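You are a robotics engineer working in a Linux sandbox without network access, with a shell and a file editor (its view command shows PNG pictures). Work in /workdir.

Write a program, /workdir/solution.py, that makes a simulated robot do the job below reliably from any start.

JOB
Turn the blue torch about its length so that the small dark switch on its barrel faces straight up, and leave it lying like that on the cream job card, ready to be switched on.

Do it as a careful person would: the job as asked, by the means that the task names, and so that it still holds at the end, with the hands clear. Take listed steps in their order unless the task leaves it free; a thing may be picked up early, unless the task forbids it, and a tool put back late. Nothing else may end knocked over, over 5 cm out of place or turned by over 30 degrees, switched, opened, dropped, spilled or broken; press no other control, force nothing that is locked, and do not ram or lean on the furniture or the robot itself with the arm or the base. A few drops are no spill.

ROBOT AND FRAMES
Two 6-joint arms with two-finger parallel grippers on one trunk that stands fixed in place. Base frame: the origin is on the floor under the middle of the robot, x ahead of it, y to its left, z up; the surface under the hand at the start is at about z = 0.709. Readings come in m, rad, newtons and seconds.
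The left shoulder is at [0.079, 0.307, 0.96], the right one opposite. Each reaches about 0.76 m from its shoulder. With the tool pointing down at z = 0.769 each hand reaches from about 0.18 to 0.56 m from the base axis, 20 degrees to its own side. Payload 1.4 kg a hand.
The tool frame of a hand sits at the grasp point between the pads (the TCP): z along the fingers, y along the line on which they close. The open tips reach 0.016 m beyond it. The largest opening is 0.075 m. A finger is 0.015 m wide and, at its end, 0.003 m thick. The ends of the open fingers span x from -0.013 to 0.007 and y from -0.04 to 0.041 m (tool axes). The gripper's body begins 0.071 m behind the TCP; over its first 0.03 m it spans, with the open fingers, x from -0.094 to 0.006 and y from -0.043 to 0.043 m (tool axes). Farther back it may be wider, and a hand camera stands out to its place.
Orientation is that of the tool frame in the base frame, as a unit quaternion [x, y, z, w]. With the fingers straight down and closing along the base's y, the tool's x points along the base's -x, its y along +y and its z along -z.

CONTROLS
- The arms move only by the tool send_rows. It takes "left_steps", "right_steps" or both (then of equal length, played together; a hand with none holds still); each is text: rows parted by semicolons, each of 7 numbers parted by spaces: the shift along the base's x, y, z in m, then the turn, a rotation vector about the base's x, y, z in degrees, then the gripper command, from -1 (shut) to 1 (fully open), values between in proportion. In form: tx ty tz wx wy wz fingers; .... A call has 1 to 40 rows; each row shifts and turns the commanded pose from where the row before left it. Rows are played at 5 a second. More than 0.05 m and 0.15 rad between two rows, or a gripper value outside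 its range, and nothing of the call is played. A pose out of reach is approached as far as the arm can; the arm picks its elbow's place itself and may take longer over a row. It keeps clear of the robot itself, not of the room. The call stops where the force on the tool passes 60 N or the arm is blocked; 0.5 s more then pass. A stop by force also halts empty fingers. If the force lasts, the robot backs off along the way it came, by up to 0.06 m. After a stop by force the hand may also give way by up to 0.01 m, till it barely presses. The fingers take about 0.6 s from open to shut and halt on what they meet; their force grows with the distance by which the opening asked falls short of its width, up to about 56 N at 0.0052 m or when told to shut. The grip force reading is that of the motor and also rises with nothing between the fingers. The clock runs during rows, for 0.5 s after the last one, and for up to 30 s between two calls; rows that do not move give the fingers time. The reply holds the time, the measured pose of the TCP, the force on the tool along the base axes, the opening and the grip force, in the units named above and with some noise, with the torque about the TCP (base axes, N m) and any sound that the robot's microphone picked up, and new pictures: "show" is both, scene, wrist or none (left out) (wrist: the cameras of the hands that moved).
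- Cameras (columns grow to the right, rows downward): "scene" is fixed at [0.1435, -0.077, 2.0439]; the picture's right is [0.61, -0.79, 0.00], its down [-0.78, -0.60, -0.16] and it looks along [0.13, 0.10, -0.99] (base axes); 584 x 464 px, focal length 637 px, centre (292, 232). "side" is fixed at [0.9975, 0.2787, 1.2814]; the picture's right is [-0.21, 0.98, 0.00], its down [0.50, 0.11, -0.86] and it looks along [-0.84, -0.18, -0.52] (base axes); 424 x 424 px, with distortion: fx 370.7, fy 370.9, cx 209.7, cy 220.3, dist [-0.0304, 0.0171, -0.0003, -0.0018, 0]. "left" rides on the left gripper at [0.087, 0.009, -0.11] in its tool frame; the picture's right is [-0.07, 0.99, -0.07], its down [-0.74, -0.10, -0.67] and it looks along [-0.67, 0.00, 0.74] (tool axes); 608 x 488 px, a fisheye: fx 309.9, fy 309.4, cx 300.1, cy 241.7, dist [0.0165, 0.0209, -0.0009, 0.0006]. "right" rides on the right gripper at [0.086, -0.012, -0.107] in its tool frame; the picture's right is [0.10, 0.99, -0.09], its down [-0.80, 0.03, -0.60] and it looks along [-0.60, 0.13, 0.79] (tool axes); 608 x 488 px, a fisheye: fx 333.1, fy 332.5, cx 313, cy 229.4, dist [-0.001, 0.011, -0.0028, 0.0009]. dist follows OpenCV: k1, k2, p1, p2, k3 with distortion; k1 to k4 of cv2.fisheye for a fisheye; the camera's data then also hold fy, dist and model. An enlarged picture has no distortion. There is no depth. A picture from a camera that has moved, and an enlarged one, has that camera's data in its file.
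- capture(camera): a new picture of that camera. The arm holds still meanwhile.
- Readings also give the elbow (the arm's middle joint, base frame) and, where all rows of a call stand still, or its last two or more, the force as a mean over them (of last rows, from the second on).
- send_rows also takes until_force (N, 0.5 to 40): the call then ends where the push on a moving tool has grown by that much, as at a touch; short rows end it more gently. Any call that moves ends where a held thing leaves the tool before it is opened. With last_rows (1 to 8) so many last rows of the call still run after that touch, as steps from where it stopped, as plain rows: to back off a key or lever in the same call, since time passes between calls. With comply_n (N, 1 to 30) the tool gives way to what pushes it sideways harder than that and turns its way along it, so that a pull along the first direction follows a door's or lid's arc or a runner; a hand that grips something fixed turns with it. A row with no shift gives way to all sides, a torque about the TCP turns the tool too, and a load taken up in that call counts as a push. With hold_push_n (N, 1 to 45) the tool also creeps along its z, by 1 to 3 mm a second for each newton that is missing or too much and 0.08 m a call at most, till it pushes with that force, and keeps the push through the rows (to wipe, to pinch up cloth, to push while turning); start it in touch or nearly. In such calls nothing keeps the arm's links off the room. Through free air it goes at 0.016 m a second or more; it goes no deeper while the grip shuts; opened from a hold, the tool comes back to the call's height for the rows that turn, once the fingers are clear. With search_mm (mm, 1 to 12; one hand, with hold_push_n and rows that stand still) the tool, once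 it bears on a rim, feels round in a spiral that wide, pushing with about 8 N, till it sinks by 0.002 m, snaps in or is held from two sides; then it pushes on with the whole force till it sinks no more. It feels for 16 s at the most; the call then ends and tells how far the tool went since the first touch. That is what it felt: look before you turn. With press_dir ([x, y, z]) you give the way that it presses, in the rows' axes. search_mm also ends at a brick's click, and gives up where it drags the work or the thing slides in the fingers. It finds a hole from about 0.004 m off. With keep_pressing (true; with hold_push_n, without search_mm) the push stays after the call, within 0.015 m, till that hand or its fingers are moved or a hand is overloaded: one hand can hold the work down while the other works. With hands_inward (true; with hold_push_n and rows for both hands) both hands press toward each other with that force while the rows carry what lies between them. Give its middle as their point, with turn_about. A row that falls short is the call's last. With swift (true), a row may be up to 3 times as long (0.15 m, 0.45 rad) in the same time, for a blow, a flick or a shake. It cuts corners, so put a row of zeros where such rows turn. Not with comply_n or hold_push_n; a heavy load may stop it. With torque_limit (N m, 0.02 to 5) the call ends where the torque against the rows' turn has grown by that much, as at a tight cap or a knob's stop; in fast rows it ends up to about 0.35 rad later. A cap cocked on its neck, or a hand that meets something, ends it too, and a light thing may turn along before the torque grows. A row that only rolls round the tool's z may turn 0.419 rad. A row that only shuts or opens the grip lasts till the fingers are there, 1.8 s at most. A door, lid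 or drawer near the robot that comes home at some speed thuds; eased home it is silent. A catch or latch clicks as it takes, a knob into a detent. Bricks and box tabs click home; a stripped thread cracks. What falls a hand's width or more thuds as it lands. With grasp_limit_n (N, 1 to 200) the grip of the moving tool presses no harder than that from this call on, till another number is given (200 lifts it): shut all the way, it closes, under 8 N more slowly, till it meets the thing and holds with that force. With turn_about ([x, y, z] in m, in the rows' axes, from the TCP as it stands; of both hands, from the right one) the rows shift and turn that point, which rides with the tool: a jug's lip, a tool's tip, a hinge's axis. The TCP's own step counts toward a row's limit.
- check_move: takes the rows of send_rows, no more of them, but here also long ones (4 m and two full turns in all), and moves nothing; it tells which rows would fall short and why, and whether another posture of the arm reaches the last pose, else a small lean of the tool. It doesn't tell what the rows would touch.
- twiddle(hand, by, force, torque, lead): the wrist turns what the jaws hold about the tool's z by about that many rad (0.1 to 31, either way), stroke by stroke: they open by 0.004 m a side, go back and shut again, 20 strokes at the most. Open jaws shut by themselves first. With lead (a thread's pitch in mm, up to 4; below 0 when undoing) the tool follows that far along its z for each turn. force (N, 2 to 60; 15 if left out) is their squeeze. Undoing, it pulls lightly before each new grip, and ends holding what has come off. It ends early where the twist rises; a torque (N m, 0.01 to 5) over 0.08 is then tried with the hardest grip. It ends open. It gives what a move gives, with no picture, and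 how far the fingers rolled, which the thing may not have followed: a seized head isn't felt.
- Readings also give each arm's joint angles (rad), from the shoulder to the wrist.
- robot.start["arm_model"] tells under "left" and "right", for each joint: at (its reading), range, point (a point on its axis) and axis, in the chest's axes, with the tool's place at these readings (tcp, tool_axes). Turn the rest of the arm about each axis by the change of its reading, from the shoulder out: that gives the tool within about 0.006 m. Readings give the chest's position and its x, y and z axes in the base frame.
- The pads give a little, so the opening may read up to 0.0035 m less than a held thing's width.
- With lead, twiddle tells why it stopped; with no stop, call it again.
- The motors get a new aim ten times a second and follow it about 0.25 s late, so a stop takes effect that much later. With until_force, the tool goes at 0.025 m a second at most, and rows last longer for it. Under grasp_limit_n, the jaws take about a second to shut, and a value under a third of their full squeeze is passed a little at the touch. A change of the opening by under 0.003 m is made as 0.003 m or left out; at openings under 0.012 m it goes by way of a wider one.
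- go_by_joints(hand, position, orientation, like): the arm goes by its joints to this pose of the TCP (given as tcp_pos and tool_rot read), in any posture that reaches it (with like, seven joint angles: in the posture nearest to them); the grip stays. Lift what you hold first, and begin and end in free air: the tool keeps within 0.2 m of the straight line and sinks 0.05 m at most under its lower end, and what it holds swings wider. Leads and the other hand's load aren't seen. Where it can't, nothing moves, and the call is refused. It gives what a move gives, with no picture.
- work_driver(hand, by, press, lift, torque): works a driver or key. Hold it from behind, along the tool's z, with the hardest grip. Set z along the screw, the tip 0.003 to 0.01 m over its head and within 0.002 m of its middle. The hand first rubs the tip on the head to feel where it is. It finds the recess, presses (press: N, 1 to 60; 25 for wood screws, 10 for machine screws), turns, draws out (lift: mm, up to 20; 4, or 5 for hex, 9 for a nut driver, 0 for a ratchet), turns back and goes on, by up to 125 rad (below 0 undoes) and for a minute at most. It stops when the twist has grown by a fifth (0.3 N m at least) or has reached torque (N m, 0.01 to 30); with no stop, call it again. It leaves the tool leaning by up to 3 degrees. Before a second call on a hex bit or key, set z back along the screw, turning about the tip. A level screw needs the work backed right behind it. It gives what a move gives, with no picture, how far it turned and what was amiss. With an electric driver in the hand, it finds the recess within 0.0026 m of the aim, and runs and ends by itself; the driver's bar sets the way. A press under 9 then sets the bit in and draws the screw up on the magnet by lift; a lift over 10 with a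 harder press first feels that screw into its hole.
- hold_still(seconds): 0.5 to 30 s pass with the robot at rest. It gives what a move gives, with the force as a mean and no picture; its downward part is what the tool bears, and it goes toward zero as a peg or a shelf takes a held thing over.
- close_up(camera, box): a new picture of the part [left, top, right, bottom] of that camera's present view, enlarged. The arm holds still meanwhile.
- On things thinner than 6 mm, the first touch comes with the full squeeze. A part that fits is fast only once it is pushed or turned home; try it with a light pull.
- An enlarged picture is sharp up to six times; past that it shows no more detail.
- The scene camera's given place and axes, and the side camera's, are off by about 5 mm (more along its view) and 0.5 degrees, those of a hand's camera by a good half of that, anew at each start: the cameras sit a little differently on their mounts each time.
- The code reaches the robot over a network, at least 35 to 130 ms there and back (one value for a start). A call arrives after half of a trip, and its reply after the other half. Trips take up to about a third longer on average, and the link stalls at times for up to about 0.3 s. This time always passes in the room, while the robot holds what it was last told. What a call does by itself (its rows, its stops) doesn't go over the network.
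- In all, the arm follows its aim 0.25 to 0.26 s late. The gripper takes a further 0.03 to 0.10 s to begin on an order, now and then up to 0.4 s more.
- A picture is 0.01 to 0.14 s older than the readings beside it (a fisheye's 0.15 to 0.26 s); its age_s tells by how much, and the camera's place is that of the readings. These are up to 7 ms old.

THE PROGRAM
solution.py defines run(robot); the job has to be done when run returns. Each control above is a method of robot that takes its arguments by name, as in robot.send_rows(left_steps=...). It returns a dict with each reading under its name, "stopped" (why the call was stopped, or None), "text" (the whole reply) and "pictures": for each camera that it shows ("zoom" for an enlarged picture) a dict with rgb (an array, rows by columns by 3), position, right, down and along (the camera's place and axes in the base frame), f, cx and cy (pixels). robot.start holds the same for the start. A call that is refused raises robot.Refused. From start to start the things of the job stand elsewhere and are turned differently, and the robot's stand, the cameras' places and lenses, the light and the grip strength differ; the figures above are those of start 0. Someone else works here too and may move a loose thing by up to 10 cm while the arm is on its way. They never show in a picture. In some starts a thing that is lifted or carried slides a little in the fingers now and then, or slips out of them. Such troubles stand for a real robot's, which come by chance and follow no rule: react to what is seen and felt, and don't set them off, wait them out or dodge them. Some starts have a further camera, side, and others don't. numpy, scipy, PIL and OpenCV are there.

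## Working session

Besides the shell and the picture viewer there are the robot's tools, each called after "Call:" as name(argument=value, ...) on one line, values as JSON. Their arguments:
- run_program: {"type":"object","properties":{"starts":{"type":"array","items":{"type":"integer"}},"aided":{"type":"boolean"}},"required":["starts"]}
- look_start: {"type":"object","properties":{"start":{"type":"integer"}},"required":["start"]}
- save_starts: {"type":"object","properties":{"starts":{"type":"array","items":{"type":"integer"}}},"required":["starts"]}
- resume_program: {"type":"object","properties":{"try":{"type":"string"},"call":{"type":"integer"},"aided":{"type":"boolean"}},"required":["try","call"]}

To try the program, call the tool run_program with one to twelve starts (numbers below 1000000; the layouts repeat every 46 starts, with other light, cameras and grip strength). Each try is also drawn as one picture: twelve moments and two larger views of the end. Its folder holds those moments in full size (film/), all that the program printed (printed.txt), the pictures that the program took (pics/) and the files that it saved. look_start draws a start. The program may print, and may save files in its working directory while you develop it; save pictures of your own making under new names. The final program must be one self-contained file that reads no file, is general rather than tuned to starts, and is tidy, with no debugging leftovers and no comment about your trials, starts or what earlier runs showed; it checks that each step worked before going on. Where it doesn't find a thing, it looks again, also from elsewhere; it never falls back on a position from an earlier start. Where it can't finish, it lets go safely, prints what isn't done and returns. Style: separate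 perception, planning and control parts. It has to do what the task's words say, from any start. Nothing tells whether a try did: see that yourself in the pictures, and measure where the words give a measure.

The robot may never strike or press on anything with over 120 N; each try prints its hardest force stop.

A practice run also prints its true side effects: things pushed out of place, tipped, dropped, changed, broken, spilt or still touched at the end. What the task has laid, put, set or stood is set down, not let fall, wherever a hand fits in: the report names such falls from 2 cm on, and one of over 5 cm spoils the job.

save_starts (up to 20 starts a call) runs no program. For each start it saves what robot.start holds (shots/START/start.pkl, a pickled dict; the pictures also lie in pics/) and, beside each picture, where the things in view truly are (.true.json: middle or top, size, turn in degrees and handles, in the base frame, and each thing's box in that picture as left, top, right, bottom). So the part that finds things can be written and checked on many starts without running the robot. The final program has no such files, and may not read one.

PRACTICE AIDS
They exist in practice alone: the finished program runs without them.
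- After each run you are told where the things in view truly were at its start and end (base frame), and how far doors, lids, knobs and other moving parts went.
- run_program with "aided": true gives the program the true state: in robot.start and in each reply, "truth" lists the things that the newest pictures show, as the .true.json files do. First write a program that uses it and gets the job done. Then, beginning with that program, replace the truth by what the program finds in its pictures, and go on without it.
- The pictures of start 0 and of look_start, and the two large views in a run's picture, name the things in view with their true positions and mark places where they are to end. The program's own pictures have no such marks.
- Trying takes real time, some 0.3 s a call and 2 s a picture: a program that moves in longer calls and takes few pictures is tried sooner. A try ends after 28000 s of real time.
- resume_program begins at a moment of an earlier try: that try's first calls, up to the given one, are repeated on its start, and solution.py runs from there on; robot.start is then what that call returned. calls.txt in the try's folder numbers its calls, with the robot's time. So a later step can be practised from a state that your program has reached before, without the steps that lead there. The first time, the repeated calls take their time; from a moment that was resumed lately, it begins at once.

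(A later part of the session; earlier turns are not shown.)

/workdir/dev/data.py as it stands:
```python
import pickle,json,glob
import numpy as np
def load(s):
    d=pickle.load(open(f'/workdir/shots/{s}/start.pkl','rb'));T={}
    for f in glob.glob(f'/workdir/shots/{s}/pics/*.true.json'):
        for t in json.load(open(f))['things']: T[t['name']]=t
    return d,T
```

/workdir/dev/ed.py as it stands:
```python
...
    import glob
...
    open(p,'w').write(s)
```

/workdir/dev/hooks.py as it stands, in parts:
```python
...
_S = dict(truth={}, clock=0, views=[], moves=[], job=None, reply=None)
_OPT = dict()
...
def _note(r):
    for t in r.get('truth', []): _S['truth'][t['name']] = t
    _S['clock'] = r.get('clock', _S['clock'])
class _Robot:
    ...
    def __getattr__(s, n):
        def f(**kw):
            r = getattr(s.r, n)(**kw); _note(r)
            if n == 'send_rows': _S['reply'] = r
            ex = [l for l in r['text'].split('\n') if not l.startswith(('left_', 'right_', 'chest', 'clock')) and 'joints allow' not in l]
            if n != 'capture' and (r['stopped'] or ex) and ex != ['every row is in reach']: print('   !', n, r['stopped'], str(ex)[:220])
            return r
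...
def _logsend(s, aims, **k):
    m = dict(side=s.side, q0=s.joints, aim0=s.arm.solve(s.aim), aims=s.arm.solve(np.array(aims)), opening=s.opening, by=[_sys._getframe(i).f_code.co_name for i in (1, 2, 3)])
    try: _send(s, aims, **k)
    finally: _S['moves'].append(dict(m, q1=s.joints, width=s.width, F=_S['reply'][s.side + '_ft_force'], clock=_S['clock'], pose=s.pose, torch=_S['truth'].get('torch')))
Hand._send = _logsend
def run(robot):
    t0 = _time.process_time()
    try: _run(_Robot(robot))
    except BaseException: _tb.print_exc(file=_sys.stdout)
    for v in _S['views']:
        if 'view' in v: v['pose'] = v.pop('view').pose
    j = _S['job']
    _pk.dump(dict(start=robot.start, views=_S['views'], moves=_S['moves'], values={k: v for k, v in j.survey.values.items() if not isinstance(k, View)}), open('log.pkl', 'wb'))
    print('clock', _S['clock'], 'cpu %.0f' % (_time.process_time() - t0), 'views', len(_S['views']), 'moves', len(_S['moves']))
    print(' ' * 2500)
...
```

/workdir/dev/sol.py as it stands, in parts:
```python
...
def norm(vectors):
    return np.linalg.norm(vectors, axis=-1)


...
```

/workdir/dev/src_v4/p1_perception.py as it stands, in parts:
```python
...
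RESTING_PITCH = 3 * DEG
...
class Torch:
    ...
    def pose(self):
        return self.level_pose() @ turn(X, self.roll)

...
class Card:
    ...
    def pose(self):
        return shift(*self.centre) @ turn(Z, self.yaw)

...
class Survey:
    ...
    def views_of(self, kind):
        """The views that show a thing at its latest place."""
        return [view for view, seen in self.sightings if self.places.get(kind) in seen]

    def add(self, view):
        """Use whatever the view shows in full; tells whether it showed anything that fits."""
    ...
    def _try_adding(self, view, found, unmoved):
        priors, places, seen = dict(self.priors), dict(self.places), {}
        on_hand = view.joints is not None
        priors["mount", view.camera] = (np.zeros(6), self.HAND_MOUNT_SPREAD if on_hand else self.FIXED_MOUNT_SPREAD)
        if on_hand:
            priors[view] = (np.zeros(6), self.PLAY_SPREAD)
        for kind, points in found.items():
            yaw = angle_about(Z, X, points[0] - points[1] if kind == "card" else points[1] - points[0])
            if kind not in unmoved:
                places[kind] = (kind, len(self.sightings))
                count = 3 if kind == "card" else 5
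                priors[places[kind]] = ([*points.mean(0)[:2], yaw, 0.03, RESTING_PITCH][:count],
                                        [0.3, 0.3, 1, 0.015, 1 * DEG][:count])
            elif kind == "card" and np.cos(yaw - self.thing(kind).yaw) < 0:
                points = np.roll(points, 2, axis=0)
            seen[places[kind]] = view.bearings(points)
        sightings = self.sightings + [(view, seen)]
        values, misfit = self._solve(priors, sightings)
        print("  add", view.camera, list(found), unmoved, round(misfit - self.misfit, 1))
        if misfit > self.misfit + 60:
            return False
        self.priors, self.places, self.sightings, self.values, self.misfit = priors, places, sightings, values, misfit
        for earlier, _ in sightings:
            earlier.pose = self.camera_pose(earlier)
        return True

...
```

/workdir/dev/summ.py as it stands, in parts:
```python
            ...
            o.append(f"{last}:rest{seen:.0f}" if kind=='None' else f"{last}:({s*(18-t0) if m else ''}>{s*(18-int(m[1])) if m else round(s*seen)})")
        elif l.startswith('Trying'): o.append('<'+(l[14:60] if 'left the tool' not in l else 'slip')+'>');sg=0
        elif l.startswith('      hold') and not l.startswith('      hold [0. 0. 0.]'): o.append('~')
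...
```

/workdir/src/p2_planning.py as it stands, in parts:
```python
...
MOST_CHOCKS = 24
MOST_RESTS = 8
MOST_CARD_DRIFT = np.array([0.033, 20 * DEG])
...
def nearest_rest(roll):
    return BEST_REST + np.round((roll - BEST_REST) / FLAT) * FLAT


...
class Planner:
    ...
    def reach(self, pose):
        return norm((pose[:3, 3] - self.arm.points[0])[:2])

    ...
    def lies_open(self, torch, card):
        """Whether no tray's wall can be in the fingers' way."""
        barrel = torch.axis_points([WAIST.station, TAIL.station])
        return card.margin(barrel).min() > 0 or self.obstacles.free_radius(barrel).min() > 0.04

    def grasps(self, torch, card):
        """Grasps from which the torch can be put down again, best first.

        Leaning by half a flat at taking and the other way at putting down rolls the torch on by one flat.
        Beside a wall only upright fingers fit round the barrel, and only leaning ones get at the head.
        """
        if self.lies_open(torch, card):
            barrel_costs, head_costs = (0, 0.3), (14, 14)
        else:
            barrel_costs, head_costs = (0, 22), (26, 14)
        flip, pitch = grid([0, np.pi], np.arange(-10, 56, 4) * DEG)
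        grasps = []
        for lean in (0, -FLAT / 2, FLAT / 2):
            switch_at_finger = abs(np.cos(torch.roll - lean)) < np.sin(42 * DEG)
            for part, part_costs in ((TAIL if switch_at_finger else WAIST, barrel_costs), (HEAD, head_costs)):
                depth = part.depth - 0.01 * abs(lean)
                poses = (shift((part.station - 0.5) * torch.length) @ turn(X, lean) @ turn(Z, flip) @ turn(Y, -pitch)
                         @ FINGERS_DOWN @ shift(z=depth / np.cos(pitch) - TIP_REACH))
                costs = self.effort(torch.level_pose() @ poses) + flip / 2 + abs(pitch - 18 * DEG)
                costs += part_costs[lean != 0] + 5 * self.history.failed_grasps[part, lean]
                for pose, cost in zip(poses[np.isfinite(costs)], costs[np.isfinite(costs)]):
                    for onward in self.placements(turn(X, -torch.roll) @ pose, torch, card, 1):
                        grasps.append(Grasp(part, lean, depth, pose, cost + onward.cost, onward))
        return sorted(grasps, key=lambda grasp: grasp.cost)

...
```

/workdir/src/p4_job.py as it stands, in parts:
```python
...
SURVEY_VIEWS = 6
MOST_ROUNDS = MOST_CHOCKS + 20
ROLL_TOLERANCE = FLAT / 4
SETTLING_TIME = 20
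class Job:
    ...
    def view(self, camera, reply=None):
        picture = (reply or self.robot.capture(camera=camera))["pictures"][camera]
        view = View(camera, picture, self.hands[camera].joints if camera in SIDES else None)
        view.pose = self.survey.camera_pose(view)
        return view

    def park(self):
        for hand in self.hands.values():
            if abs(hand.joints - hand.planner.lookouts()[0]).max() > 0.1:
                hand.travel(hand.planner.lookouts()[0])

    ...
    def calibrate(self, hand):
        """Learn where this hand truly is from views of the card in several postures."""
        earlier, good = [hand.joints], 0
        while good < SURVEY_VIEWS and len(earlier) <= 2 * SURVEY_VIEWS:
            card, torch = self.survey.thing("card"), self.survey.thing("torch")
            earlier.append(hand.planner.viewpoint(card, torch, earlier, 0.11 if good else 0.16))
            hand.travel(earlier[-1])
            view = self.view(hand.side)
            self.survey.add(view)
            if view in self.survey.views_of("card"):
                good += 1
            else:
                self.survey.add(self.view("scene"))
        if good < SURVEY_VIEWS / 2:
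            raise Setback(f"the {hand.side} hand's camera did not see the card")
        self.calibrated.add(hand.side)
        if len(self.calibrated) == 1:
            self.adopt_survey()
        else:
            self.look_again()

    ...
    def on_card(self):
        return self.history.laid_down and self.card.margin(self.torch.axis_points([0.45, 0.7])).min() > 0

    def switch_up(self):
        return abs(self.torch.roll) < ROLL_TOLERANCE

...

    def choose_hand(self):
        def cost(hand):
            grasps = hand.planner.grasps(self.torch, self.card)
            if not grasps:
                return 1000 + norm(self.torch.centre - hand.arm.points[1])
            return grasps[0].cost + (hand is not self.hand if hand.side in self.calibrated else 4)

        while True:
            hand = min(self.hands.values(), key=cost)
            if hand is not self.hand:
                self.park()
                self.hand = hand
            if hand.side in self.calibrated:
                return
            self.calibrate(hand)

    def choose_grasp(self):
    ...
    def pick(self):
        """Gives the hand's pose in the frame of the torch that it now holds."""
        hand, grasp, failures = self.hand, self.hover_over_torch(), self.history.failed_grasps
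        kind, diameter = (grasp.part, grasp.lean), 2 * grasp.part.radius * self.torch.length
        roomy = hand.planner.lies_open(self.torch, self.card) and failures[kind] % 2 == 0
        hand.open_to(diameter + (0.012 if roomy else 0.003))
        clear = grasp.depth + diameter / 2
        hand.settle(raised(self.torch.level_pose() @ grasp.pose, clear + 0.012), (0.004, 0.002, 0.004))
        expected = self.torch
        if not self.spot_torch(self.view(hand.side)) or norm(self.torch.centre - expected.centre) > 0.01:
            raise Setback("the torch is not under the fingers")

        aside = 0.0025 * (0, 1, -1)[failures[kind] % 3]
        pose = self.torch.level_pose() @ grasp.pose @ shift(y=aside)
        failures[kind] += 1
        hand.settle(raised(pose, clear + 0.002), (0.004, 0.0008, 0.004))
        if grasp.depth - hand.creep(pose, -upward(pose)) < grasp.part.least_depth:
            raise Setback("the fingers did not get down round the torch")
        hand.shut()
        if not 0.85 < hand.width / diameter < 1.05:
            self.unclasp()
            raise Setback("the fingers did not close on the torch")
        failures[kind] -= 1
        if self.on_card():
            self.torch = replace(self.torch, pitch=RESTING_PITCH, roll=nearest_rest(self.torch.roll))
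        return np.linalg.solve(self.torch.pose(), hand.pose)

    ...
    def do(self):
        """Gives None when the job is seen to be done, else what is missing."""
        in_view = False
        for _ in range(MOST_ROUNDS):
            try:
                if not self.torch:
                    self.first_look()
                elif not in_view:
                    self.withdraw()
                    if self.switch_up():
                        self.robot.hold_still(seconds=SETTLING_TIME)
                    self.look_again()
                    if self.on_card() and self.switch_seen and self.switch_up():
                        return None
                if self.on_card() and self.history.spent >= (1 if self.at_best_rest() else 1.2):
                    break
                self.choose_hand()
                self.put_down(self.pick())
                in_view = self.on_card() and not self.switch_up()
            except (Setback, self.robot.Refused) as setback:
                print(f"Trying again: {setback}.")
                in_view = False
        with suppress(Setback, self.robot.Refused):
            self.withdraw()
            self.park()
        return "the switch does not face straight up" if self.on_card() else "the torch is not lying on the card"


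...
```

```bash
cd /workdir; grep -n -A28 "v54 scene card" runs/025_start14/printed.txt | cut -c1-150; ls runs/025_start14/pics | head -100 | tail -30; python - <<'E'
import json,glob
for n in range(36):
    f=sorted(glob.glob(f'shots/{n}/pics/*scene*.true.json'))
    T=json.load(open(f[0]))
    T=T if isinstance(T,list) else T.get('things',T)
    d={t['name']:t for t in T}
    c=d.get('job card');t=d.get('torch')
    print(n, c and [round(x,2) for x in c['centre'][:2]], c and c['yaw'], t and [round(x,2) for x in t['centre'][:2]], t and t['yaw'], end=' | ' if n%2==0 else '\n')
E
```

```text
162:      v54 scene card True [ 0.609 -0.103  0.78 ] -116.8 | err [ 9.3  1.4 -7.9]
163-  add scene ['card', 'torch'] {'card', 'torch'} 19175.6
164-  add scene ['card', 'torch'] {'card'} 2143.5
165-  add scene ['card', 'torch'] {'torch'} 17320.7
166-  add scene ['card', 'torch'] set() 0.3
167-  add right ['torch'] {'torch'} 1.0
168-  add scene ['card'] {'card'} 0.3
169-  add right ['torch'] {'torch'} 5.3
170-  add scene ['card', 'torch'] {'card', 'torch'} 0.7
171-  add right ['torch'] {'torch'} 3.3
172-  add scene ['card', 'torch'] {'card', 'torch'} 0.7
173-  add right ['torch'] {'torch'} 5.6
174-  add scene ['card', 'torch'] {'card', 'torch'} 0.3
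175-  add right ['torch'] {'torch'} 1.6
176-  add scene ['card', 'torch'] {'card', 'torch'} 0.4
177-  add scene ['card', 'torch'] {'card', 'torch'} 0.3
178-  add right ['torch'] {'torch'} 0.1
179-  add scene ['card', 'torch'] {'card', 'torch'} 0.3
180-  add scene ['card', 'torch'] {'card', 'torch'} 0.3
181-  add scene ['card', 'torch'] {'card', 'torch'} 0.3
182-  add scene ['card', 'torch'] {'card', 'torch'} 0.3
183-  add right ['torch'] {'torch'} 2.2
184-  add scene ['card', 'torch'] {'card', 'torch'} 0.2
185-Trying again: the right hand's camera did not see the card.
186-[657] v79 scene torch [ 0.573 -0.104  0.792] yaw -73.2 pitch 1.4 roll 19.6 | err [  5.3  -9.1 -20.5] -0.2 tilt 0  sc 1.00
187-      v79 scene card True [ 0.605 -0.113  0.777] -117.1 | err [  5.   -8.9 -10.7]
188-  add scene ['card', 'torch'] {'card', 'torch'} 0.4
189-  add right ['torch'] {'torch'} 0.4
190-  add right ['torch'] {'torch'} 1.3
1026_scene.json
1026_scene.png
1028_right.json
1028_right.png
1029_scene.json
1029_scene.png
1031_scene.json
1031_scene.png
1033_right.json
1033_right.png
1034_scene.json
1034_scene.png
1036_right.json
1036_right.png
1037_scene.json
1037_scene.png
1039_right.json
1039_right.png
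1040_scene.json
1040_scene.png
1042_right.json
1042_right.png
1043_scene.json
1043_scene.png
1045_right.json
1045_right.png
1046_scene.json
1046_scene.png
1048_right.json
1048_right.png
0 [0.28, -0.19] -5.0 [0.43, -0.0] 173.0 | 1 [0.43, -0.13] -175.0 [0.37, 0.02] 177.0
2 [0.34, -0.18] -6.0 [0.33, 0.06] -177.0 | 3 [0.3, -0.07] -77.0 [0.4, 0.09] -172.0
4 [0.34, -0.19] 171.0 [0.34, 0.09] -171.0 | 5 [0.48, 0.02] -91.0 [0.37, 0.15] -180.0
6 [0.41, -0.06] 89.0 [0.51, 0.1] 178.0 | 7 [0.34, -0.18] 174.0 [0.38, 0.02] -171.0
8 [0.4, -0.07] -77.0 [0.39, 0.03] -176.0 | 9 [0.38, -0.2] -16.0 [0.42, 0.04] 169.0
10 [0.37, -0.14] 7.0 [0.41, 0.1] 180.0 | 11 [0.42, -0.06] -103.0 [0.37, 0.1] -177.0
12 [0.45, -0.03] 99.0 [0.34, 0.04] 177.0 | 13 [0.58, -0.17] 21.0 [0.63, 0.14] 175.0
14 [0.58, -0.09] 67.0 [0.73, 0.11] 178.0 | 15 [0.4, -0.07] -114.0 [0.45, 0.06] -177.0
16 [0.25, -0.14] 28.0 [0.37, 0.04] -178.0 | 17 [0.31, -0.2] -52.0 [0.35, 0.07] -180.0
18 [0.29, -0.13] 163.0 [0.35, 0.15] 180.0 | 19 [0.58, -0.09] 73.0 [0.51, 0.09] -177.0
20 [0.59, -0.04] -178.0 [0.72, 0.04] 174.0 | 21 [0.31, -0.07] 143.0 [0.33, 0.1] -174.0
22 [0.57, -0.08] -22.0 [0.59, 0.08] -175.0 | 23 [0.62, -0.08] 139.0 [0.61, 0.08] -135.0
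24 [0.42, -0.04] -20.0 [0.36, 0.07] 176.0 | 25 [0.23, -0.23] 46.0 [0.35, -0.01] 171.0
26 [0.49, -0.07] 122.0 [0.41, 0.09] 179.0 | 27 [0.4, -0.08] -95.0 [0.37, 0.05] 178.0
28 [0.49, -0.08] 161.0 [0.6, 0.07] 180.0 | 29 [0.43, -0.06] 124.0 [0.33, 0.04] 179.0
30 [0.59, -0.09] -25.0 [0.73, 0.09] -180.0 | 31 [0.41, -0.11] 91.0 [0.52, 0.11] -178.0
32 [0.28, -0.07] 20.0 [0.32, 0.07] -179.0 | 33 [0.63, -0.07] -161.0 [0.59, 0.1] -134.0
34 [0.33, -0.12] -99.0 [0.36, 0.03] 174.0 | 35 [0.64, -0.09] 26.0 [0.55, 0.09] -129.0
```

```bash
cd /workdir; cat dev/t_plan.py; grep -v -E "settle|  add|hold \[0. 0. 0.\]|card True" runs/025_start11/printed.txt | cut -c1-170 | head -90
```

```text
import sys,time
from sol import *
from data import load
from multiprocessing import Pool
def one(s):
    d,T=load(s);t=T['torch'];c=T['job card']
    arms={h:Arm(d,h) for h in SIDES};sv=Survey(arms,c['centre'][2]);L=t['size'][0]/1.012
    card=Card(np.array(c['centre']),c['yaw']*DEG,np.array(c['size'][:2]))
    to=Torch(np.array(t['centre'])-[0,0,.002],(t['yaw']+180)*DEG,3*DEG,L,(18-t['tilt'])*DEG)
    t0=time.time();ob=Obstacles(View('scene',d['pictures']['scene']),card,to);line_=f'{s:2d}'
    H=(ob.field==0).sum(2)-1;im=cv2.applyColorMap(np.uint8(np.sqrt(H/27)*255),cv2.COLORMAP_VIRIDIS);im=cv2.resize(im,None,fx=2,fy=2,interpolation=0)
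    px=lambda P:np.int32((P-ob.corner)[:,1::-1]/ob.CELL*2)
    cv2.polylines(im,[px(card.landmarks())],True,(255,255,255));cv2.polylines(im,[px(to.landmarks())],True,(255,255,255),2)
    hist=History();PP={h:Planner(arms[h],sv,hist) for h in SIDES};cal=set();nch=0
    for P in PP.values():P.obstacles=ob
    for k in range(6):
        B=[]
        for h,P in PP.items():
            gs=P.grasps(to,card)
            if gs:B.append((gs[0].cost+4*(h not in cal),h,P,gs[0]))
        if not B: line_+=' NONE';break
        _,h,P,G_=min(B);cal.add(h);g=G_.pose;hold=turn(X,-to.roll)@g;pl=G_.onward;e=Torch.at(pl.pose,L);G=to.level_pose()@g;H_=pl.pose@hold
        line_+=f" |{h[0]} {G_.cost:4.1f} p{np.arcsin(g[0,2])/DEG:.0f}{'f' if g[0,0]>0 else ''} l{G_.lean/DEG:.0f} sw{wrap(e.yaw-to.yaw)/DEG:.0f} o{norm((e.centre-card.centre)[:2])*1e3:.0f} sl{P.slack(H_):.2f} r{e.roll/DEG:.0f}"
        hist.rests_in_a_row=1
        cv2.polylines(im,[px(e.landmarks())],True,(0,0,255) if pl.edge is None else (0,255,0),1)
        to=e
        if pl.edge is not None:
            line_+=f" E{pl.edge}";nch+=1;hist.chocks[h,pl.edge]+=1
            to=replace(e,roll=np.sign(e.roll)*18*DEG,pitch=3*DEG)
            if nch==2:break
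    im=im[::-1,::-1].copy();cv2.putText(im,str(s),(3,14),0,.5,(255,255,255))
    return line_+f' t{time.time()-t0:.0f}',im
if __name__=='__main__':
    with Pool(4) as p:R=p.map(one,range(36))
    for l,_ in R:print(l)
    O=[i for _,i in R]
    cv2.imwrite('c.png',np.vstack([np.hstack(O[i:i+6]) for i in range(0,36,6)]))
[7] v3 side torch [0.372 0.1   0.695] yaw 3.8 pitch 3.2 roll 20.7 | err [-1.1  1.8 -8.6] 0.8 tilt 0  
survey bench 0.6718 L 0.1641 [0.1381 0.0984] | err card [-0.6 -0.3 -6.2] size [2.1 1.4] L 0.994
[39] v7 right torch [0.37  0.099 0.699] yaw 3.7 pitch 3.2 roll 20.2 | err [-3.   1.2 -5.1] 0.7 tilt 0  
survey bench 0.6755 L 0.1634 [0.1375 0.0977] | err card [-2.7 -0.3 -2.5] size [1.5 0.7] L 0.990
   right [-0.   0.3  0.3  0.6  1.1  0.4] [-0.5  0.9  0.3] [-0.1 -0.2 -0.1]
grasp right pitch 18 lean 0 flip False at 0.46 cost 26.6 open False
[47] v10 right torch [0.369 0.101 0.702] yaw 4.0 pitch 3.8 roll 20.5 | err [-4.2  2.6 -2.4] 1.0 tilt 0  sc 0.98
[50] v11 right torch [0.37  0.099 0.702] yaw 3.7 pitch 3.7 roll 20.8 | err [-2.9  1.4 -2.2] 0.7 tilt 0  sc 0.97
      creep [-0.5 -0.7  0.3] F [-3.1, -3.7, 1.5] w 0.0325 [0.682, 0.725]
      shut 0.177 L F [-1.1, -0.6, 1.7] w 0.0290
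   ! send_rows stopped in row 5 (right hand): the held thing left the tool; the commanded pose is now the measured one ['stopped in row 5 (right hand): the held thing lef
Trying again: the right arm stopped: stopped in row 5 (right hand): the held thing left the tool; the commanded pose is now the measured one.
[72] v12 scene torch [0.363 0.1   0.705] yaw -0.4 pitch 4.3 roll 19.4 | err [-4.8  1.2  1.4] 0.6 tilt 0  sc 0.97
grasp right pitch 18 lean 0 flip False at 0.46 cost 26.8 open False
[80] v13 right torch [0.364 0.102 0.702] yaw -0.3 pitch 3.7 roll 20.7 | err [-4.4  3.4 -2.4] 0.7 tilt 0  sc 0.99
[85] v14 right torch [0.365 0.101 0.701] yaw -0.5 pitch 3.7 roll 20.6 | err [-2.8  1.5 -2.6] 0.5 tilt 0  sc 0.99
      creep [2.  1.5 1.3] F [3.3, 5.1, -0.3] w 0.0336 [0.682, 0.725]
      shut 0.177 L F [0.3, -1.2, 1.9] w 0.0290
[104] v15 right torch [0.364 0.099 0.741] yaw -0.6 pitch 4.3 roll 23.0 | err [-2.   1.4 -0.9] 0.4 tilt 1  sc 0.91
  place edge None cost 26.8 [ 0.411 -0.073  0.695] yaw 49.4 pitch 3.0 roll 18.0 
   ! send_rows stopped in row 5 (right hand): the held thing left the tool; the commanded pose is now the measured one ['stopped in row 5 (right hand): the held thing lef
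Trying again: the right arm stopped: stopped in row 5 (right hand): the held thing left the tool; the commanded pose is now the measured one.
[118] v16 scene torch [ 0.388 -0.007  0.689] yaw 10.3 pitch 3.1 roll 126.0 | err [ 0.3 -2.5 -5.4] -1.7 tilt 143 unseen sc 0.91
grasp right pitch 18 lean 18 flip False at 0.62 cost 51.0 open True
[126] v17 right torch [ 0.383 -0.005  0.694] yaw 10.4 pitch 2.9 roll 126.0 | err [-4.7 -0.5  0.3] -1.6 tilt 143 unseen sc 0.86
[131] v18 right torch [ 0.383 -0.006  0.695] yaw 10.4 pitch 3.2 roll 126.0 | err [-5.3 -1.4  1.3] -1.6 tilt 143 unseen sc 0.81
      creep [-1.  -1.1 -0.3] F [-3.4, -2.6, 2.1] w 0.0427 [0.656, 0.732]
      shut 0.171 L F [-2.1, -0.7, 2.1] w 0.0280
[148] v19 right torch [ 0.385 -0.006  0.745] yaw 10.3 pitch 3.2 roll 125.3 | err [-5.  -0.9  3. ] -1.7 tilt 145 unseen sc 0.78
  place edge None cost 50.7 [ 0.406 -0.069  0.695] yaw 40.3 pitch 3.0 roll 90.0 
[163] v20 right torch [ 0.404 -0.07   0.742] yaw 39.1 pitch 3.4 roll 91.1 | err [-4.5 -1.   3.1] 0.1 tilt 173 unseen sc 0.90
      creep [1.6 1.7 1.1] F [-0.1, 0.4, -0.4] w 0.0280 [0.67, 0.731]
      creep [13.1  8.1 27.8] F [3.0, 4.1, 6.1] w 0.0280 [0.663, 0.725]
      relax F [-3.3, -2.3, -0.2] w 0.0280 tilt 174
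[188] v21 right torch [ 0.403 -0.072  0.696] yaw 41.0 pitch 2.6 roll 89.3 | err [-3.  -0.2  2.4] -0.0 tilt 174 unseen sc 1.00
grasp right pitch 18 lean 18 flip False at 0.62 cost 38.8 open True
[193] v22 right torch [ 0.402 -0.073  0.692] yaw 40.5 pitch 2.6 roll 89.3 | err [-4.2 -0.9 -2.4] -0.5 tilt 174 unseen sc 1.00
[197] v23 right torch [ 0.4   -0.072  0.694] yaw 40.9 pitch 2.8 roll 89.3 | err [-6.  -0.   0.5] -0.1 tilt 174 unseen sc 0.83
      creep [-1.9 -2.   0.4] F [-2.2, -2.1, 1.8] w 0.0430 [0.663, 0.724]
      shut 0.171 L F [-1.0, -1.2, 1.8] w 0.0280
[210] v24 right torch [ 0.399 -0.074  0.712] yaw 40.8 pitch 3.7 roll 90.0 | err [-5.1 -0.4  2.7] -0.2 tilt 173 unseen sc 0.77
  place edge None cost 38.5 [ 0.402 -0.072  0.695] yaw 40.8 pitch 3.0 roll 54.0 
[222] v25 right torch [ 0.403 -0.07   0.719] yaw 41.0 pitch 2.6 roll 55.3 | err [-5.8  0.5  3.3] 1.0 tilt 145 unseen sc 0.89
      creep [-1.8 -1.   1.3] F [-2.7, -2.4, -1.3] w 0.0280 [0.662, 0.741]
      creep [16.2  8.5 28.5] F [2.0, 3.7, 5.4] w 0.0280 [0.656, 0.732]
      relax F [-1.0, 0.0, -1.2] w 0.0280 tilt 143
[239] v26 right torch [ 0.403 -0.075  0.696] yaw 41.1 pitch 2.6 roll 53.6 | err [-3.5  1.6  1.6] 1.1 tilt 143 unseen sc 1.00
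grasp right pitch 18 lean 18 flip False at 0.46 cost 26.8 open True
[244] v27 right torch [ 0.403 -0.075  0.693] yaw 41.0 pitch 2.8 roll 126.0 | err [-4.1  1.6 -0.9] 1.0 tilt 143 unseen sc 0.97
grasp right pitch 18 lean 18 flip False at 0.62 cost 50.8 open True
[247] v28 right torch [ 0.403 -0.075  0.692] yaw 40.7 pitch 2.2 roll 126.0 | err [-3.8  2.5 -1.9] 0.7 tilt 143 unseen sc 0.98
[251] v29 right torch [ 0.401 -0.074  0.694] yaw 41.1 pitch 2.8 roll 126.0 | err [-6.3  2.6  0.1] 1.1 tilt 143 unseen sc 0.85
      creep [0.5 0.8 0.1] F [0.3, -0.2, 1.3] w 0.0416 [0.655, 0.733]
      shut 0.171 L F [0.5, 0.2, 1.8] w 0.0280
[268] v30 right torch [ 0.4   -0.076  0.715] yaw 41.5 pitch 3.3 roll 126.2 | err [-6.   1.3  1.9] 1.5 tilt 143 unseen sc 0.70
  place edge None cost 50.5 [ 0.402 -0.075  0.695] yaw 41.5 pitch 3.0 roll 90.0 
[281] v31 right torch [ 0.402 -0.073  0.719] yaw 41.2 pitch 2.4 roll 91.4 | err [-7.   2.7  1.9] 3.2 tilt 109 unseen sc 0.83
      creep [-0.8 -0.6 -1. ] F [-2.9, -3.0, -0.6] w 0.0280 [0.666, 0.735]
      creep [15.   8.  28.8] F [4.6, 5.4, 3.2] w 0.0280 [0.663, 0.729]
      relax F [-0.8, -0.3, 1.3] w 0.0280 tilt 108
[298] v32 right torch [ 0.401 -0.077  0.696] yaw 41.7 pitch 2.8 roll 89.8 | err [-5.2  2.2  1. ] 2.7 tilt 108 unseen sc 1.00
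grasp right pitch 18 lean 18 flip False at 0.62 cost 38.8 open True
[304] v33 right torch [ 0.401 -0.076  0.692] yaw 41.3 pitch 2.3 roll 89.8 | err [-4.9  2.8 -2.9] 2.3 tilt 108 unseen sc 0.97
[309] v34 right torch [ 0.399 -0.076  0.694] yaw 41.7 pitch 2.8 roll 89.8 | err [-7.3  3.3 -1. ] 2.7 tilt 108 unseen sc 0.81
      creep [-2.2 -0.6 -0. ] F [-2.6, -2.0, 3.0] w 0.0416 [0.661, 0.729]
      shut 0.171 L F [-1.8, -2.6, 2.2] w 0.0280
[324] v35 right torch [ 0.398 -0.077  0.715] yaw 42.0 pitch 3.3 roll 89.7 | err [-7.3  3.   0.8] 3.0 tilt 107 unseen sc 0.79
  place edge None cost 38.5 [ 0.399 -0.078  0.695] yaw 42.0 pitch 3.0 roll 54.0 
[336] v36 right torch [ 0.398 -0.076  0.72 ] yaw 41.5 pitch 2.8 roll 55.1 | err [-7.4  2.4 -0.4] 3.5 tilt 73 unseen sc 0.90
      creep [-1.9 -1.5 -0.9] F [-2.3, -2.3, 0.2] w 0.0280 [0.671, 0.734]
      creep [14.9  7.9 27.9] F [0.5, 2.8, 6.2] w 0.0280 [0.667, 0.728]
      relax F [-2.5, -3.7, 1.3] w 0.0280 tilt 72
[353] v37 right torch [ 0.397 -0.081  0.696] yaw 41.9 pitch 2.7 roll 53.7 | err [-5.9  2.6 -1.2] 2.9 tilt 72 unseen sc 1.00
grasp right pitch 18 lean 18 flip False at 0.46 cost 26.8 open True
[359] v38 right torch [ 0.397 -0.081  0.693] yaw 41.8 pitch 2.8 roll 126.0 | err [-6.3  2.6 -4. ] 2.8 tilt 72 unseen sc 0.95
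grasp right pitch 18 lean 18 flip False at 0.62 cost 50.8 open True
[362] v39 right torch [ 0.397 -0.08   0.692] yaw 41.6 pitch 2.3 roll 78.0 | err [-6.3  4.3 -5.3] 2.6 tilt 72  sc 0.92
grasp right pitch 18 lean 0 flip False at 0.62 cost 38.5 open True
[365] v40 right torch [ 0.398 -0.082  0.694] yaw 41.7 pitch 2.7 roll 78.0 | err [-5.4  1.7 -2.9] 2.7 tilt 72 unseen sc 1.00
[370] v41 right torch [ 0.397 -0.082  0.695] yaw 41.8 pitch 2.9 roll 78.0 | err [-6.2  1.7 -2.3] 2.8 tilt 72 unseen sc 1.00
      creep [ 0.2 -0.5  0.4] F [-0.9, 0.1, 1.4] w 0.0430 [0.666, 0.729]
      shut 0.177 L F [-0.3, -0.8, 2.9] w 0.0290
[387] v42 right torch [ 0.394 -0.085  0.713] yaw 41.0 pitch 4.0 roll 90.2 | err [-6.8  1.1 -0.9] 3.0 tilt 72 unseen sc 0.88
  place edge None cost 50.5 [ 0.398 -0.084  0.695] yaw 41.0 pitch 3.0 roll 90.0 
[389] v43 right torch [ 0.396 -0.085  0.716] yaw 40.6 pitch 3.7 roll 90.2 | err [-5.9  0.7 -0.7] 3.6 tilt 72 unseen sc 0.88
      creep [-0.  -0.6 -0.3] F [-2.5, -0.8, -1.3] w 0.0290 [0.672, 0.731]
      creep [17.2 10.8 31.6] F [4.0, 2.9, 6.1] w 0.0290 [0.671, 0.728]
      relax F [0.7, 1.2, -2.0] w 0.0290 tilt 68
[404] v44 right torch [ 0.399 -0.085  0.694] yaw 40.3 pitch 2.4 roll 90.0 | err [-4.6  2.3 -3.4] 3.3 tilt 72 unseen sc 1.00
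grasp right pitch 18 lean 18 flip False at 0.62 cost 38.9 open True
```

```bash
cd /workdir; cp -r src dev/src_v5; cd dev; cat > e1.py <<'E'
import os; os.chdir('/workdir')
import sys; sys.path.insert(0,'/workdir/dev')
from ed import edit
edit('src/p4_job.py',
'''MOST_ROUNDS = MOST_CHOCKS + 20
''','''MOST_ROUNDS = MOST_CHOCKS + 30
MOST_SETBACKS_IN_A_ROW = 9
''',
'''            view = self.view(hand.side)
            self.survey.add(view)
            if view in self.survey.views_of("card"):
                good += 1
            else:
                self.survey.add(self.view("scene"))
''','''            view = self.view(hand.side)
            useful = self.survey.add(view)
            if view in self.survey.views_of("card"):
                good += 1
            else:
                good += useful / 2
                self.survey.add(self.view("scene"))
''',
'''    def choose_hand(self):
        def cost(hand):
            grasps = hand.planner.grasps(self.torch, self.card)
            if not grasps:
                return 1000 + norm(self.torch.centre - hand.arm.points[1])
            return grasps[0].cost + (hand is not self.hand if hand.side in self.calibrated else 4)

        while True:
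            hand = min(self.hands.values(), key=cost)
            if hand is not self.hand:
                self.park()
                self.hand = hand
            if hand.side in self.calibrated:
                return
            self.calibrate(hand)
''','''    def use(self, hand):
        if hand is not self.hand:
            self.park()
            self.hand = hand
        if hand.side not in self.calibrated:
            self.calibrate(hand)

    def choose_hand(self):
        """Use the hand with the best grasp. The one nearest to the card is calibrated while that is still bare."""
        def cost(hand):
            grasps = hand.planner.grasps(self.torch, self.card)
            if not grasps:
                return 1000 + hand.planner.reach(self.torch.pose())
            if hand.side in self.calibrated:
                return grasps[0].cost + (hand is not self.hand)
            return grasps[0].cost + (100 if self.on_card() else 4)

        if not self.calibrated:
            self.use(min(self.hands.values(), key=lambda hand: hand.planner.reach(self.card.pose())))
        while (hand := min(self.hands.values(), key=cost)).side not in self.calibrated:
            self.use(hand)
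        self.use(hand)
''',
'''        in_view = False
        for _ in range(MOST_ROUNDS):
''','''        in_view, setbacks = False, 0
        for _ in range(MOST_ROUNDS):
''',
'''                in_view = self.on_card() and not self.switch_up()
            except (Setback, self.robot.Refused) as setback:
                print(f"Trying again: {setback}.")
                in_view = False
''','''                in_view, setbacks = self.on_card() and not self.switch_up(), 0
            except (Setback, self.robot.Refused) as setback:
                print(f"Setback: {setback}.")
                in_view, setbacks = False, setbacks + 1
                if setbacks >= MOST_SETBACKS_IN_A_ROW:
                    break
''',
'''        if self.on_card():
            self.torch = replace(self.torch, pitch=RESTING_PITCH, roll=nearest_rest(self.torch.roll))
''','''        pitch = RESTING_PITCH if self.on_card() else self.torch.pitch
        self.torch = replace(self.torch, pitch=pitch, roll=nearest_rest(self.torch.roll))
''')
edit('src/p2_planning.py','MOST_RESTS = 8','MOST_RESTS = 14',
'''        if self.lies_open(torch, card):
            barrel_costs''','''        torch = replace(torch, roll=nearest_rest(torch.roll))
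        if self.lies_open(torch, card):
            barrel_costs''')
edit('src/p1_perception.py',
'''        sightings = self.sightings + [(view, seen)]
''','''        sightings = [(earlier, shown) for earlier, shown in self.sightings
                     if on_hand or earlier.camera != view.camera or shown.keys() != seen.keys()] + [(view, seen)]
''')
edit('dev/hooks.py',"torch=_S['truth'].get('torch')))\nHand","torch=_S['truth'].get('torch'), card=_S['truth'].get('job card')))\nHand",
"            r = getattr(s.r, n)(**kw); _note(r)","            if _time.time() - _S.setdefault('t0', _time.time()) > _OPT.get('real', 1500): raise KeyboardInterrupt('real time guard')\n            r = getattr(s.r, n)(**kw); _note(r)",
"'views', len(_S['views'])","'real %.0f' % (_time.time() - _S['t0']), 'views', len(_S['views'])")
edit('dev/summ.py',"l.startswith('Trying'): o.append('<'+(l[14:60]","l.startswith(('Trying','Setback')): o.append('<'+(l.split(': ',1)[1][:46]")
E
python e1.py; cat ed.py; ./build.sh hooks; sed -i 's/cal=set();nch=0/cal={min(PP,key=lambda h:PP[h].reach(card.pose()))};nch=0/' t_plan.py; time python t_plan.py; tail -n 3 ../runs/025_start{3,11,13}/printed.txt | cut -c1-100
```

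```text
def edit(p,*pairs):
    import glob
    p,=glob.glob('/workdir/'+p);s=open(p).read()
    for a,b in zip(pairs[::2],pairs[1::2]):
        assert s.count(a)==1,(p,a,s.count(a));s=s.replace(a,b)
    open(p,'w').write(s)
 0 |r 27.1 p2 l0 sw40 o6 sl0.75 r18 |r  3.7 p-6 l18 sw5 o26 sl0.89 r-2 E1 |r  4.0 p-6 l-18 sw0 o26 sl0.89 r-2 E1 t4
 1 |r 50.3 p18 l0 sw-20 o6 sl1.18 r-90 |r 38.4 p18 l-18 sw0 o6 sl1.01 r-54 |r 26.4 p18 l-18 sw0 o6 sl0.93 r-18 |r  3.3 p18 l-18 sw-15 o24 sl0.91 r2 E1 |r  3.6 p18 l18 sw0 o24 sl0.91 r2 E1 t15
 2 |r 26.7 p18 l0 sw20 o17 sl0.68 r18 |r  3.7 p18 l18 sw-72 o34 sl0.66 r2 E-1 |r  3.6 p18 l18 sw0 o34 sl0.66 r2 E-1 t8
 3 |r 26.8 p18 l0 sw60 o15 sl0.79 r18 |r  2.9 p18 l18 sw-8 o20 sl0.75 r2 E1 |r  3.2 p18 l18 sw0 o20 sl0.75 r2 E1 t9
 4 |r 26.6 p18 l0 sw10 o15 sl0.64 r18 |r  3.0 p14 l18 sw15 o20 sl0.71 r-2 E-1 |r  3.2 p14 l-18 sw0 o20 sl0.71 r-2 E-1 t6
 5 |l 26.5 p18 l0 sw-60 o7 sl0.71 r18 |l  3.7 p18 l18 sw12 o26 sl0.81 r-2 E1 |l  3.9 p18 l-18 sw0 o26 sl0.81 r-2 E1 t9
 6 |r 28.0 p42 l0 sw60 o7 sl0.86 r18 |r  3.4 p18 l18 sw-12 o24 sl1.00 r2 E-1 |r  3.6 p18 l18 sw0 o24 sl1.00 r2 E-1 t10
 7 |r 26.4 p18 l0 sw20 o6 sl0.70 r18 |r  3.1 p18 l18 sw8 o24 sl0.70 r-2 E-1 |r  3.4 p18 l-18 sw0 o24 sl0.70 r-2 E-1 t8
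 8 |r 27.6 p18 l0 sw70 o25 sl1.16 r18 |r  3.1 p18 l18 sw-14 o25 sl1.13 r2 E1 |r  3.4 p18 l18 sw0 o25 sl1.13 r2 E1 t11
 9 |r 26.3 p18 l0 sw20 o6 sl0.82 r18 |r  3.4 p18 l18 sw18 o24 sl0.76 r-2 E1 |r  3.6 p18 l-18 sw0 o24 sl0.76 r-2 E1 t8
10 |r 26.4 p22 l0 sw-20 o7 sl0.92 r18 |r  3.5 p18 l18 sw-16 o25 sl0.88 r2 E-1 |r  3.7 p18 l18 sw0 o25 sl0.88 r2 E-1 t9
11 |r 26.7 p18 l0 sw40 o7 sl1.18 r18 |r  2.8 p18 l18 sw-9 o19 sl1.22 r2 E1 |r  3.0 p18 l18 sw0 o19 sl1.22 r2 E1 t11
12 |r 26.6 p18 l0 sw70 o6 sl0.97 r18 |r  3.0 p18 l18 sw-11 o21 sl1.09 r2 E-1 |r  3.3 p18 l18 sw0 o21 sl1.09 r2 E-1 t10
13 |l 34.4 p50 l0 sw-40 o41 sl0.34 r18 |r  3.9 p22 l18 sw23 o27 sl0.53 r2 E-1 |r  4.1 p22 l18 sw0 o27 sl0.53 r2 E-1 t5
14 |l 41.5 p50 l18 sw-80 o8 sl0.86 r18 |r  5.3 p-26f l18 sw-74 o25 sl0.46 r2 E1 |r  5.2 p-26f l18 sw0 o25 sl0.46 r2 E1 t3
15 |r 26.5 p26 l0 sw30 o7 sl1.07 r18 |r  3.4 p18 l18 sw-10 o24 sl1.00 r2 E1 |r  3.7 p18 l18 sw0 o24 sl1.00 r2 E1 t10
16 |r 26.9 p2 l0 sw60 o7 sl0.75 r18 |r  3.9 p-10 l18 sw9 o24 sl0.94 r-2 E1 |r  4.8 p-10 l-18 sw0 o24 sl0.94 r-2 E1 t5
17 |r 26.5 p2 l0 sw-20 o6 sl0.80 r18 |r  3.6 p2 l18 sw11 o26 sl0.76 r-2 E1 |r  3.8 p2 l-18 sw0 o26 sl0.76 r-2 E1 t4
18 |r 27.7 p18 l0 sw-50 o6 sl0.49 r18 |r  3.8 p2 l18 sw-10 o21 sl0.45 r2 E1 |r  3.4 p14 l18 sw0 o21 sl0.32 r2 E1 t10
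19 |r 27.2 p46 l0 sw30 o16 sl1.22 r18 |r  3.6 p30 l18 sw-3 o24 sl0.84 r2 E-1 |r  3.8 p26 l18 sw0 o24 sl0.70 r2 E-1 t5
20 |l 40.8 p46 l-18 sw-20 o7 sl1.11 r18 |l  4.2 p42 l18 sw-15 o27 sl0.66 r2 E1 |l  4.3 p38 l18 sw0 o27 sl0.50 r2 E1 t3
21 |r 26.4 p10 l0 sw-10 o7 sl0.92 r18 |r  3.7 p10 l18 sw10 o25 sl0.95 r-2 E-1 |r  3.9 p10 l-18 sw0 o25 sl0.95 r-2 E-1 t5
22 |r 30.6 p50 l0 sw0 o15 sl1.13 r18 |r  3.1 p18 l18 sw16 o22 sl0.47 r-2 E1 |r  3.3 p18 l-18 sw0 o22 sl0.47 r-2 E1 t5
23 |r 27.6 p46 l0 sw-50 o6 sl0.76 r18 |r  3.4 p34 l18 sw7 o22 sl0.62 r-2 E-1 |r  3.8 p38 l-18 sw0 o22 sl0.76 r-2 E-1 t5
24 |r 26.3 p18 l0 sw10 o6 sl1.05 r18 |r  3.3 p18 l18 sw17 o23 sl1.14 r-2 E1 |r  3.5 p18 l-18 sw0 o23 sl1.14 r-2 E1 t10
25 |r 28.6 p-6 l0 sw70 o25 sl0.56 r18 |r  5.9 p-10 l18 sw5 o37 sl0.67 r-2 E1 |r  7.4 p-10 l-18 sw0 o37 sl0.67 r-2 E1 t5
26 |r 50.6 p38 l0 sw-20 o6 sl1.05 r-90 |r 38.8 p38 l-18 sw0 o6 sl1.16 r-54 |r 26.8 p38 l-18 sw0 o6 sl1.12 r-18 |r  3.9 p38 l-18 sw6 o25 sl1.05 r-2 E-1 |r  4.0 p30 l-18 sw0 o25 sl1.06 r-2 E-1 t10
27 |r 26.5 p18 l0 sw-60 o6 sl0.36 r18 |r  3.4 p18 l18 sw10 o24 sl0.54 r-2 E1 |r  4.2 p18 l-18 sw0 o24 sl0.54 r-2 E1 t12
28 |l 27.1 p34 l0 sw-50 o8 sl0.70 r18 |l  3.4 p30 l18 sw-12 o22 sl0.57 r2 E1 |r  3.6 p18 l18 sw86 o22 sl0.83 r-2 E-1 t7
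29 |r 26.3 p18 l0 sw-20 o7 sl0.85 r18 |r  3.6 p18 l18 sw8 o25 sl0.92 r-2 E-1 |r  3.8 p22 l-18 sw0 o25 sl0.99 r-2 E-1 t5
30 |l 41.3 p46 l-18 sw-60 o7 sl0.49 r18 |r  3.7 p26 l18 sw78 o22 sl0.62 r-2 E1 |r  3.6 p26 l-18 sw0 o22 sl0.62 r-2 E1 t4
31 |r 27.7 p46 l0 sw60 o7 sl0.74 r18 |r  3.3 p18 l18 sw-14 o24 sl1.06 r2 E-1 |r  3.6 p18 l18 sw0 o24 sl1.06 r2 E-1 t8
32 |r 26.4 p6 l0 sw-10 o7 sl0.92 r18 |r  3.7 p6 l18 sw-14 o25 sl0.86 r2 E-1 |r  4.0 p6 l18 sw0 o25 sl0.86 r2 E-1 t6
33 |r 28.0 p50 l0 sw-60 o7 sl0.62 r18 |r  3.7 p38 l18 sw-10 o33 sl0.37 r2 E1 |r  3.9 p42 l18 sw86 o21 sl0.34 r-2 E-1 t5
34 |r 26.8 p18 l0 sw50 o15 sl0.74 r18 |r  2.9 p18 l18 sw-6 o20 sl0.71 r2 E1 |r  3.2 p18 l18 sw0 o20 sl0.71 r2 E1 t7
35 |r 27.0 p38 l0 sw-60 o6 sl0.33 r18 |r  3.4 p38 l18 sw-8 o25 sl0.43 r2 E-1 |r  3.7 p38 l18 sw0 o25 sl0.43 r2 E-1 t4
==> ../runs/025_start3/printed.txt <==
The torch lies on the card with its switch straight up.
clock 509.1 cpu 31 views 47 moves 317
                                                                                                    

==> ../runs/025_start11/printed.txt <==
The torch lies on the card with its switch straight up.
clock 625.4 cpu 49 views 65 moves 346
                                                                                                    

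==> ../runs/025_start13/printed.txt <==
The torch lies on the card with its switch straight up.
clock 608.7 cpu 40 views 67 moves 290
                                                                                                    
real	1m9.075s
user	2m13.760s
sys	0m0.948s
```

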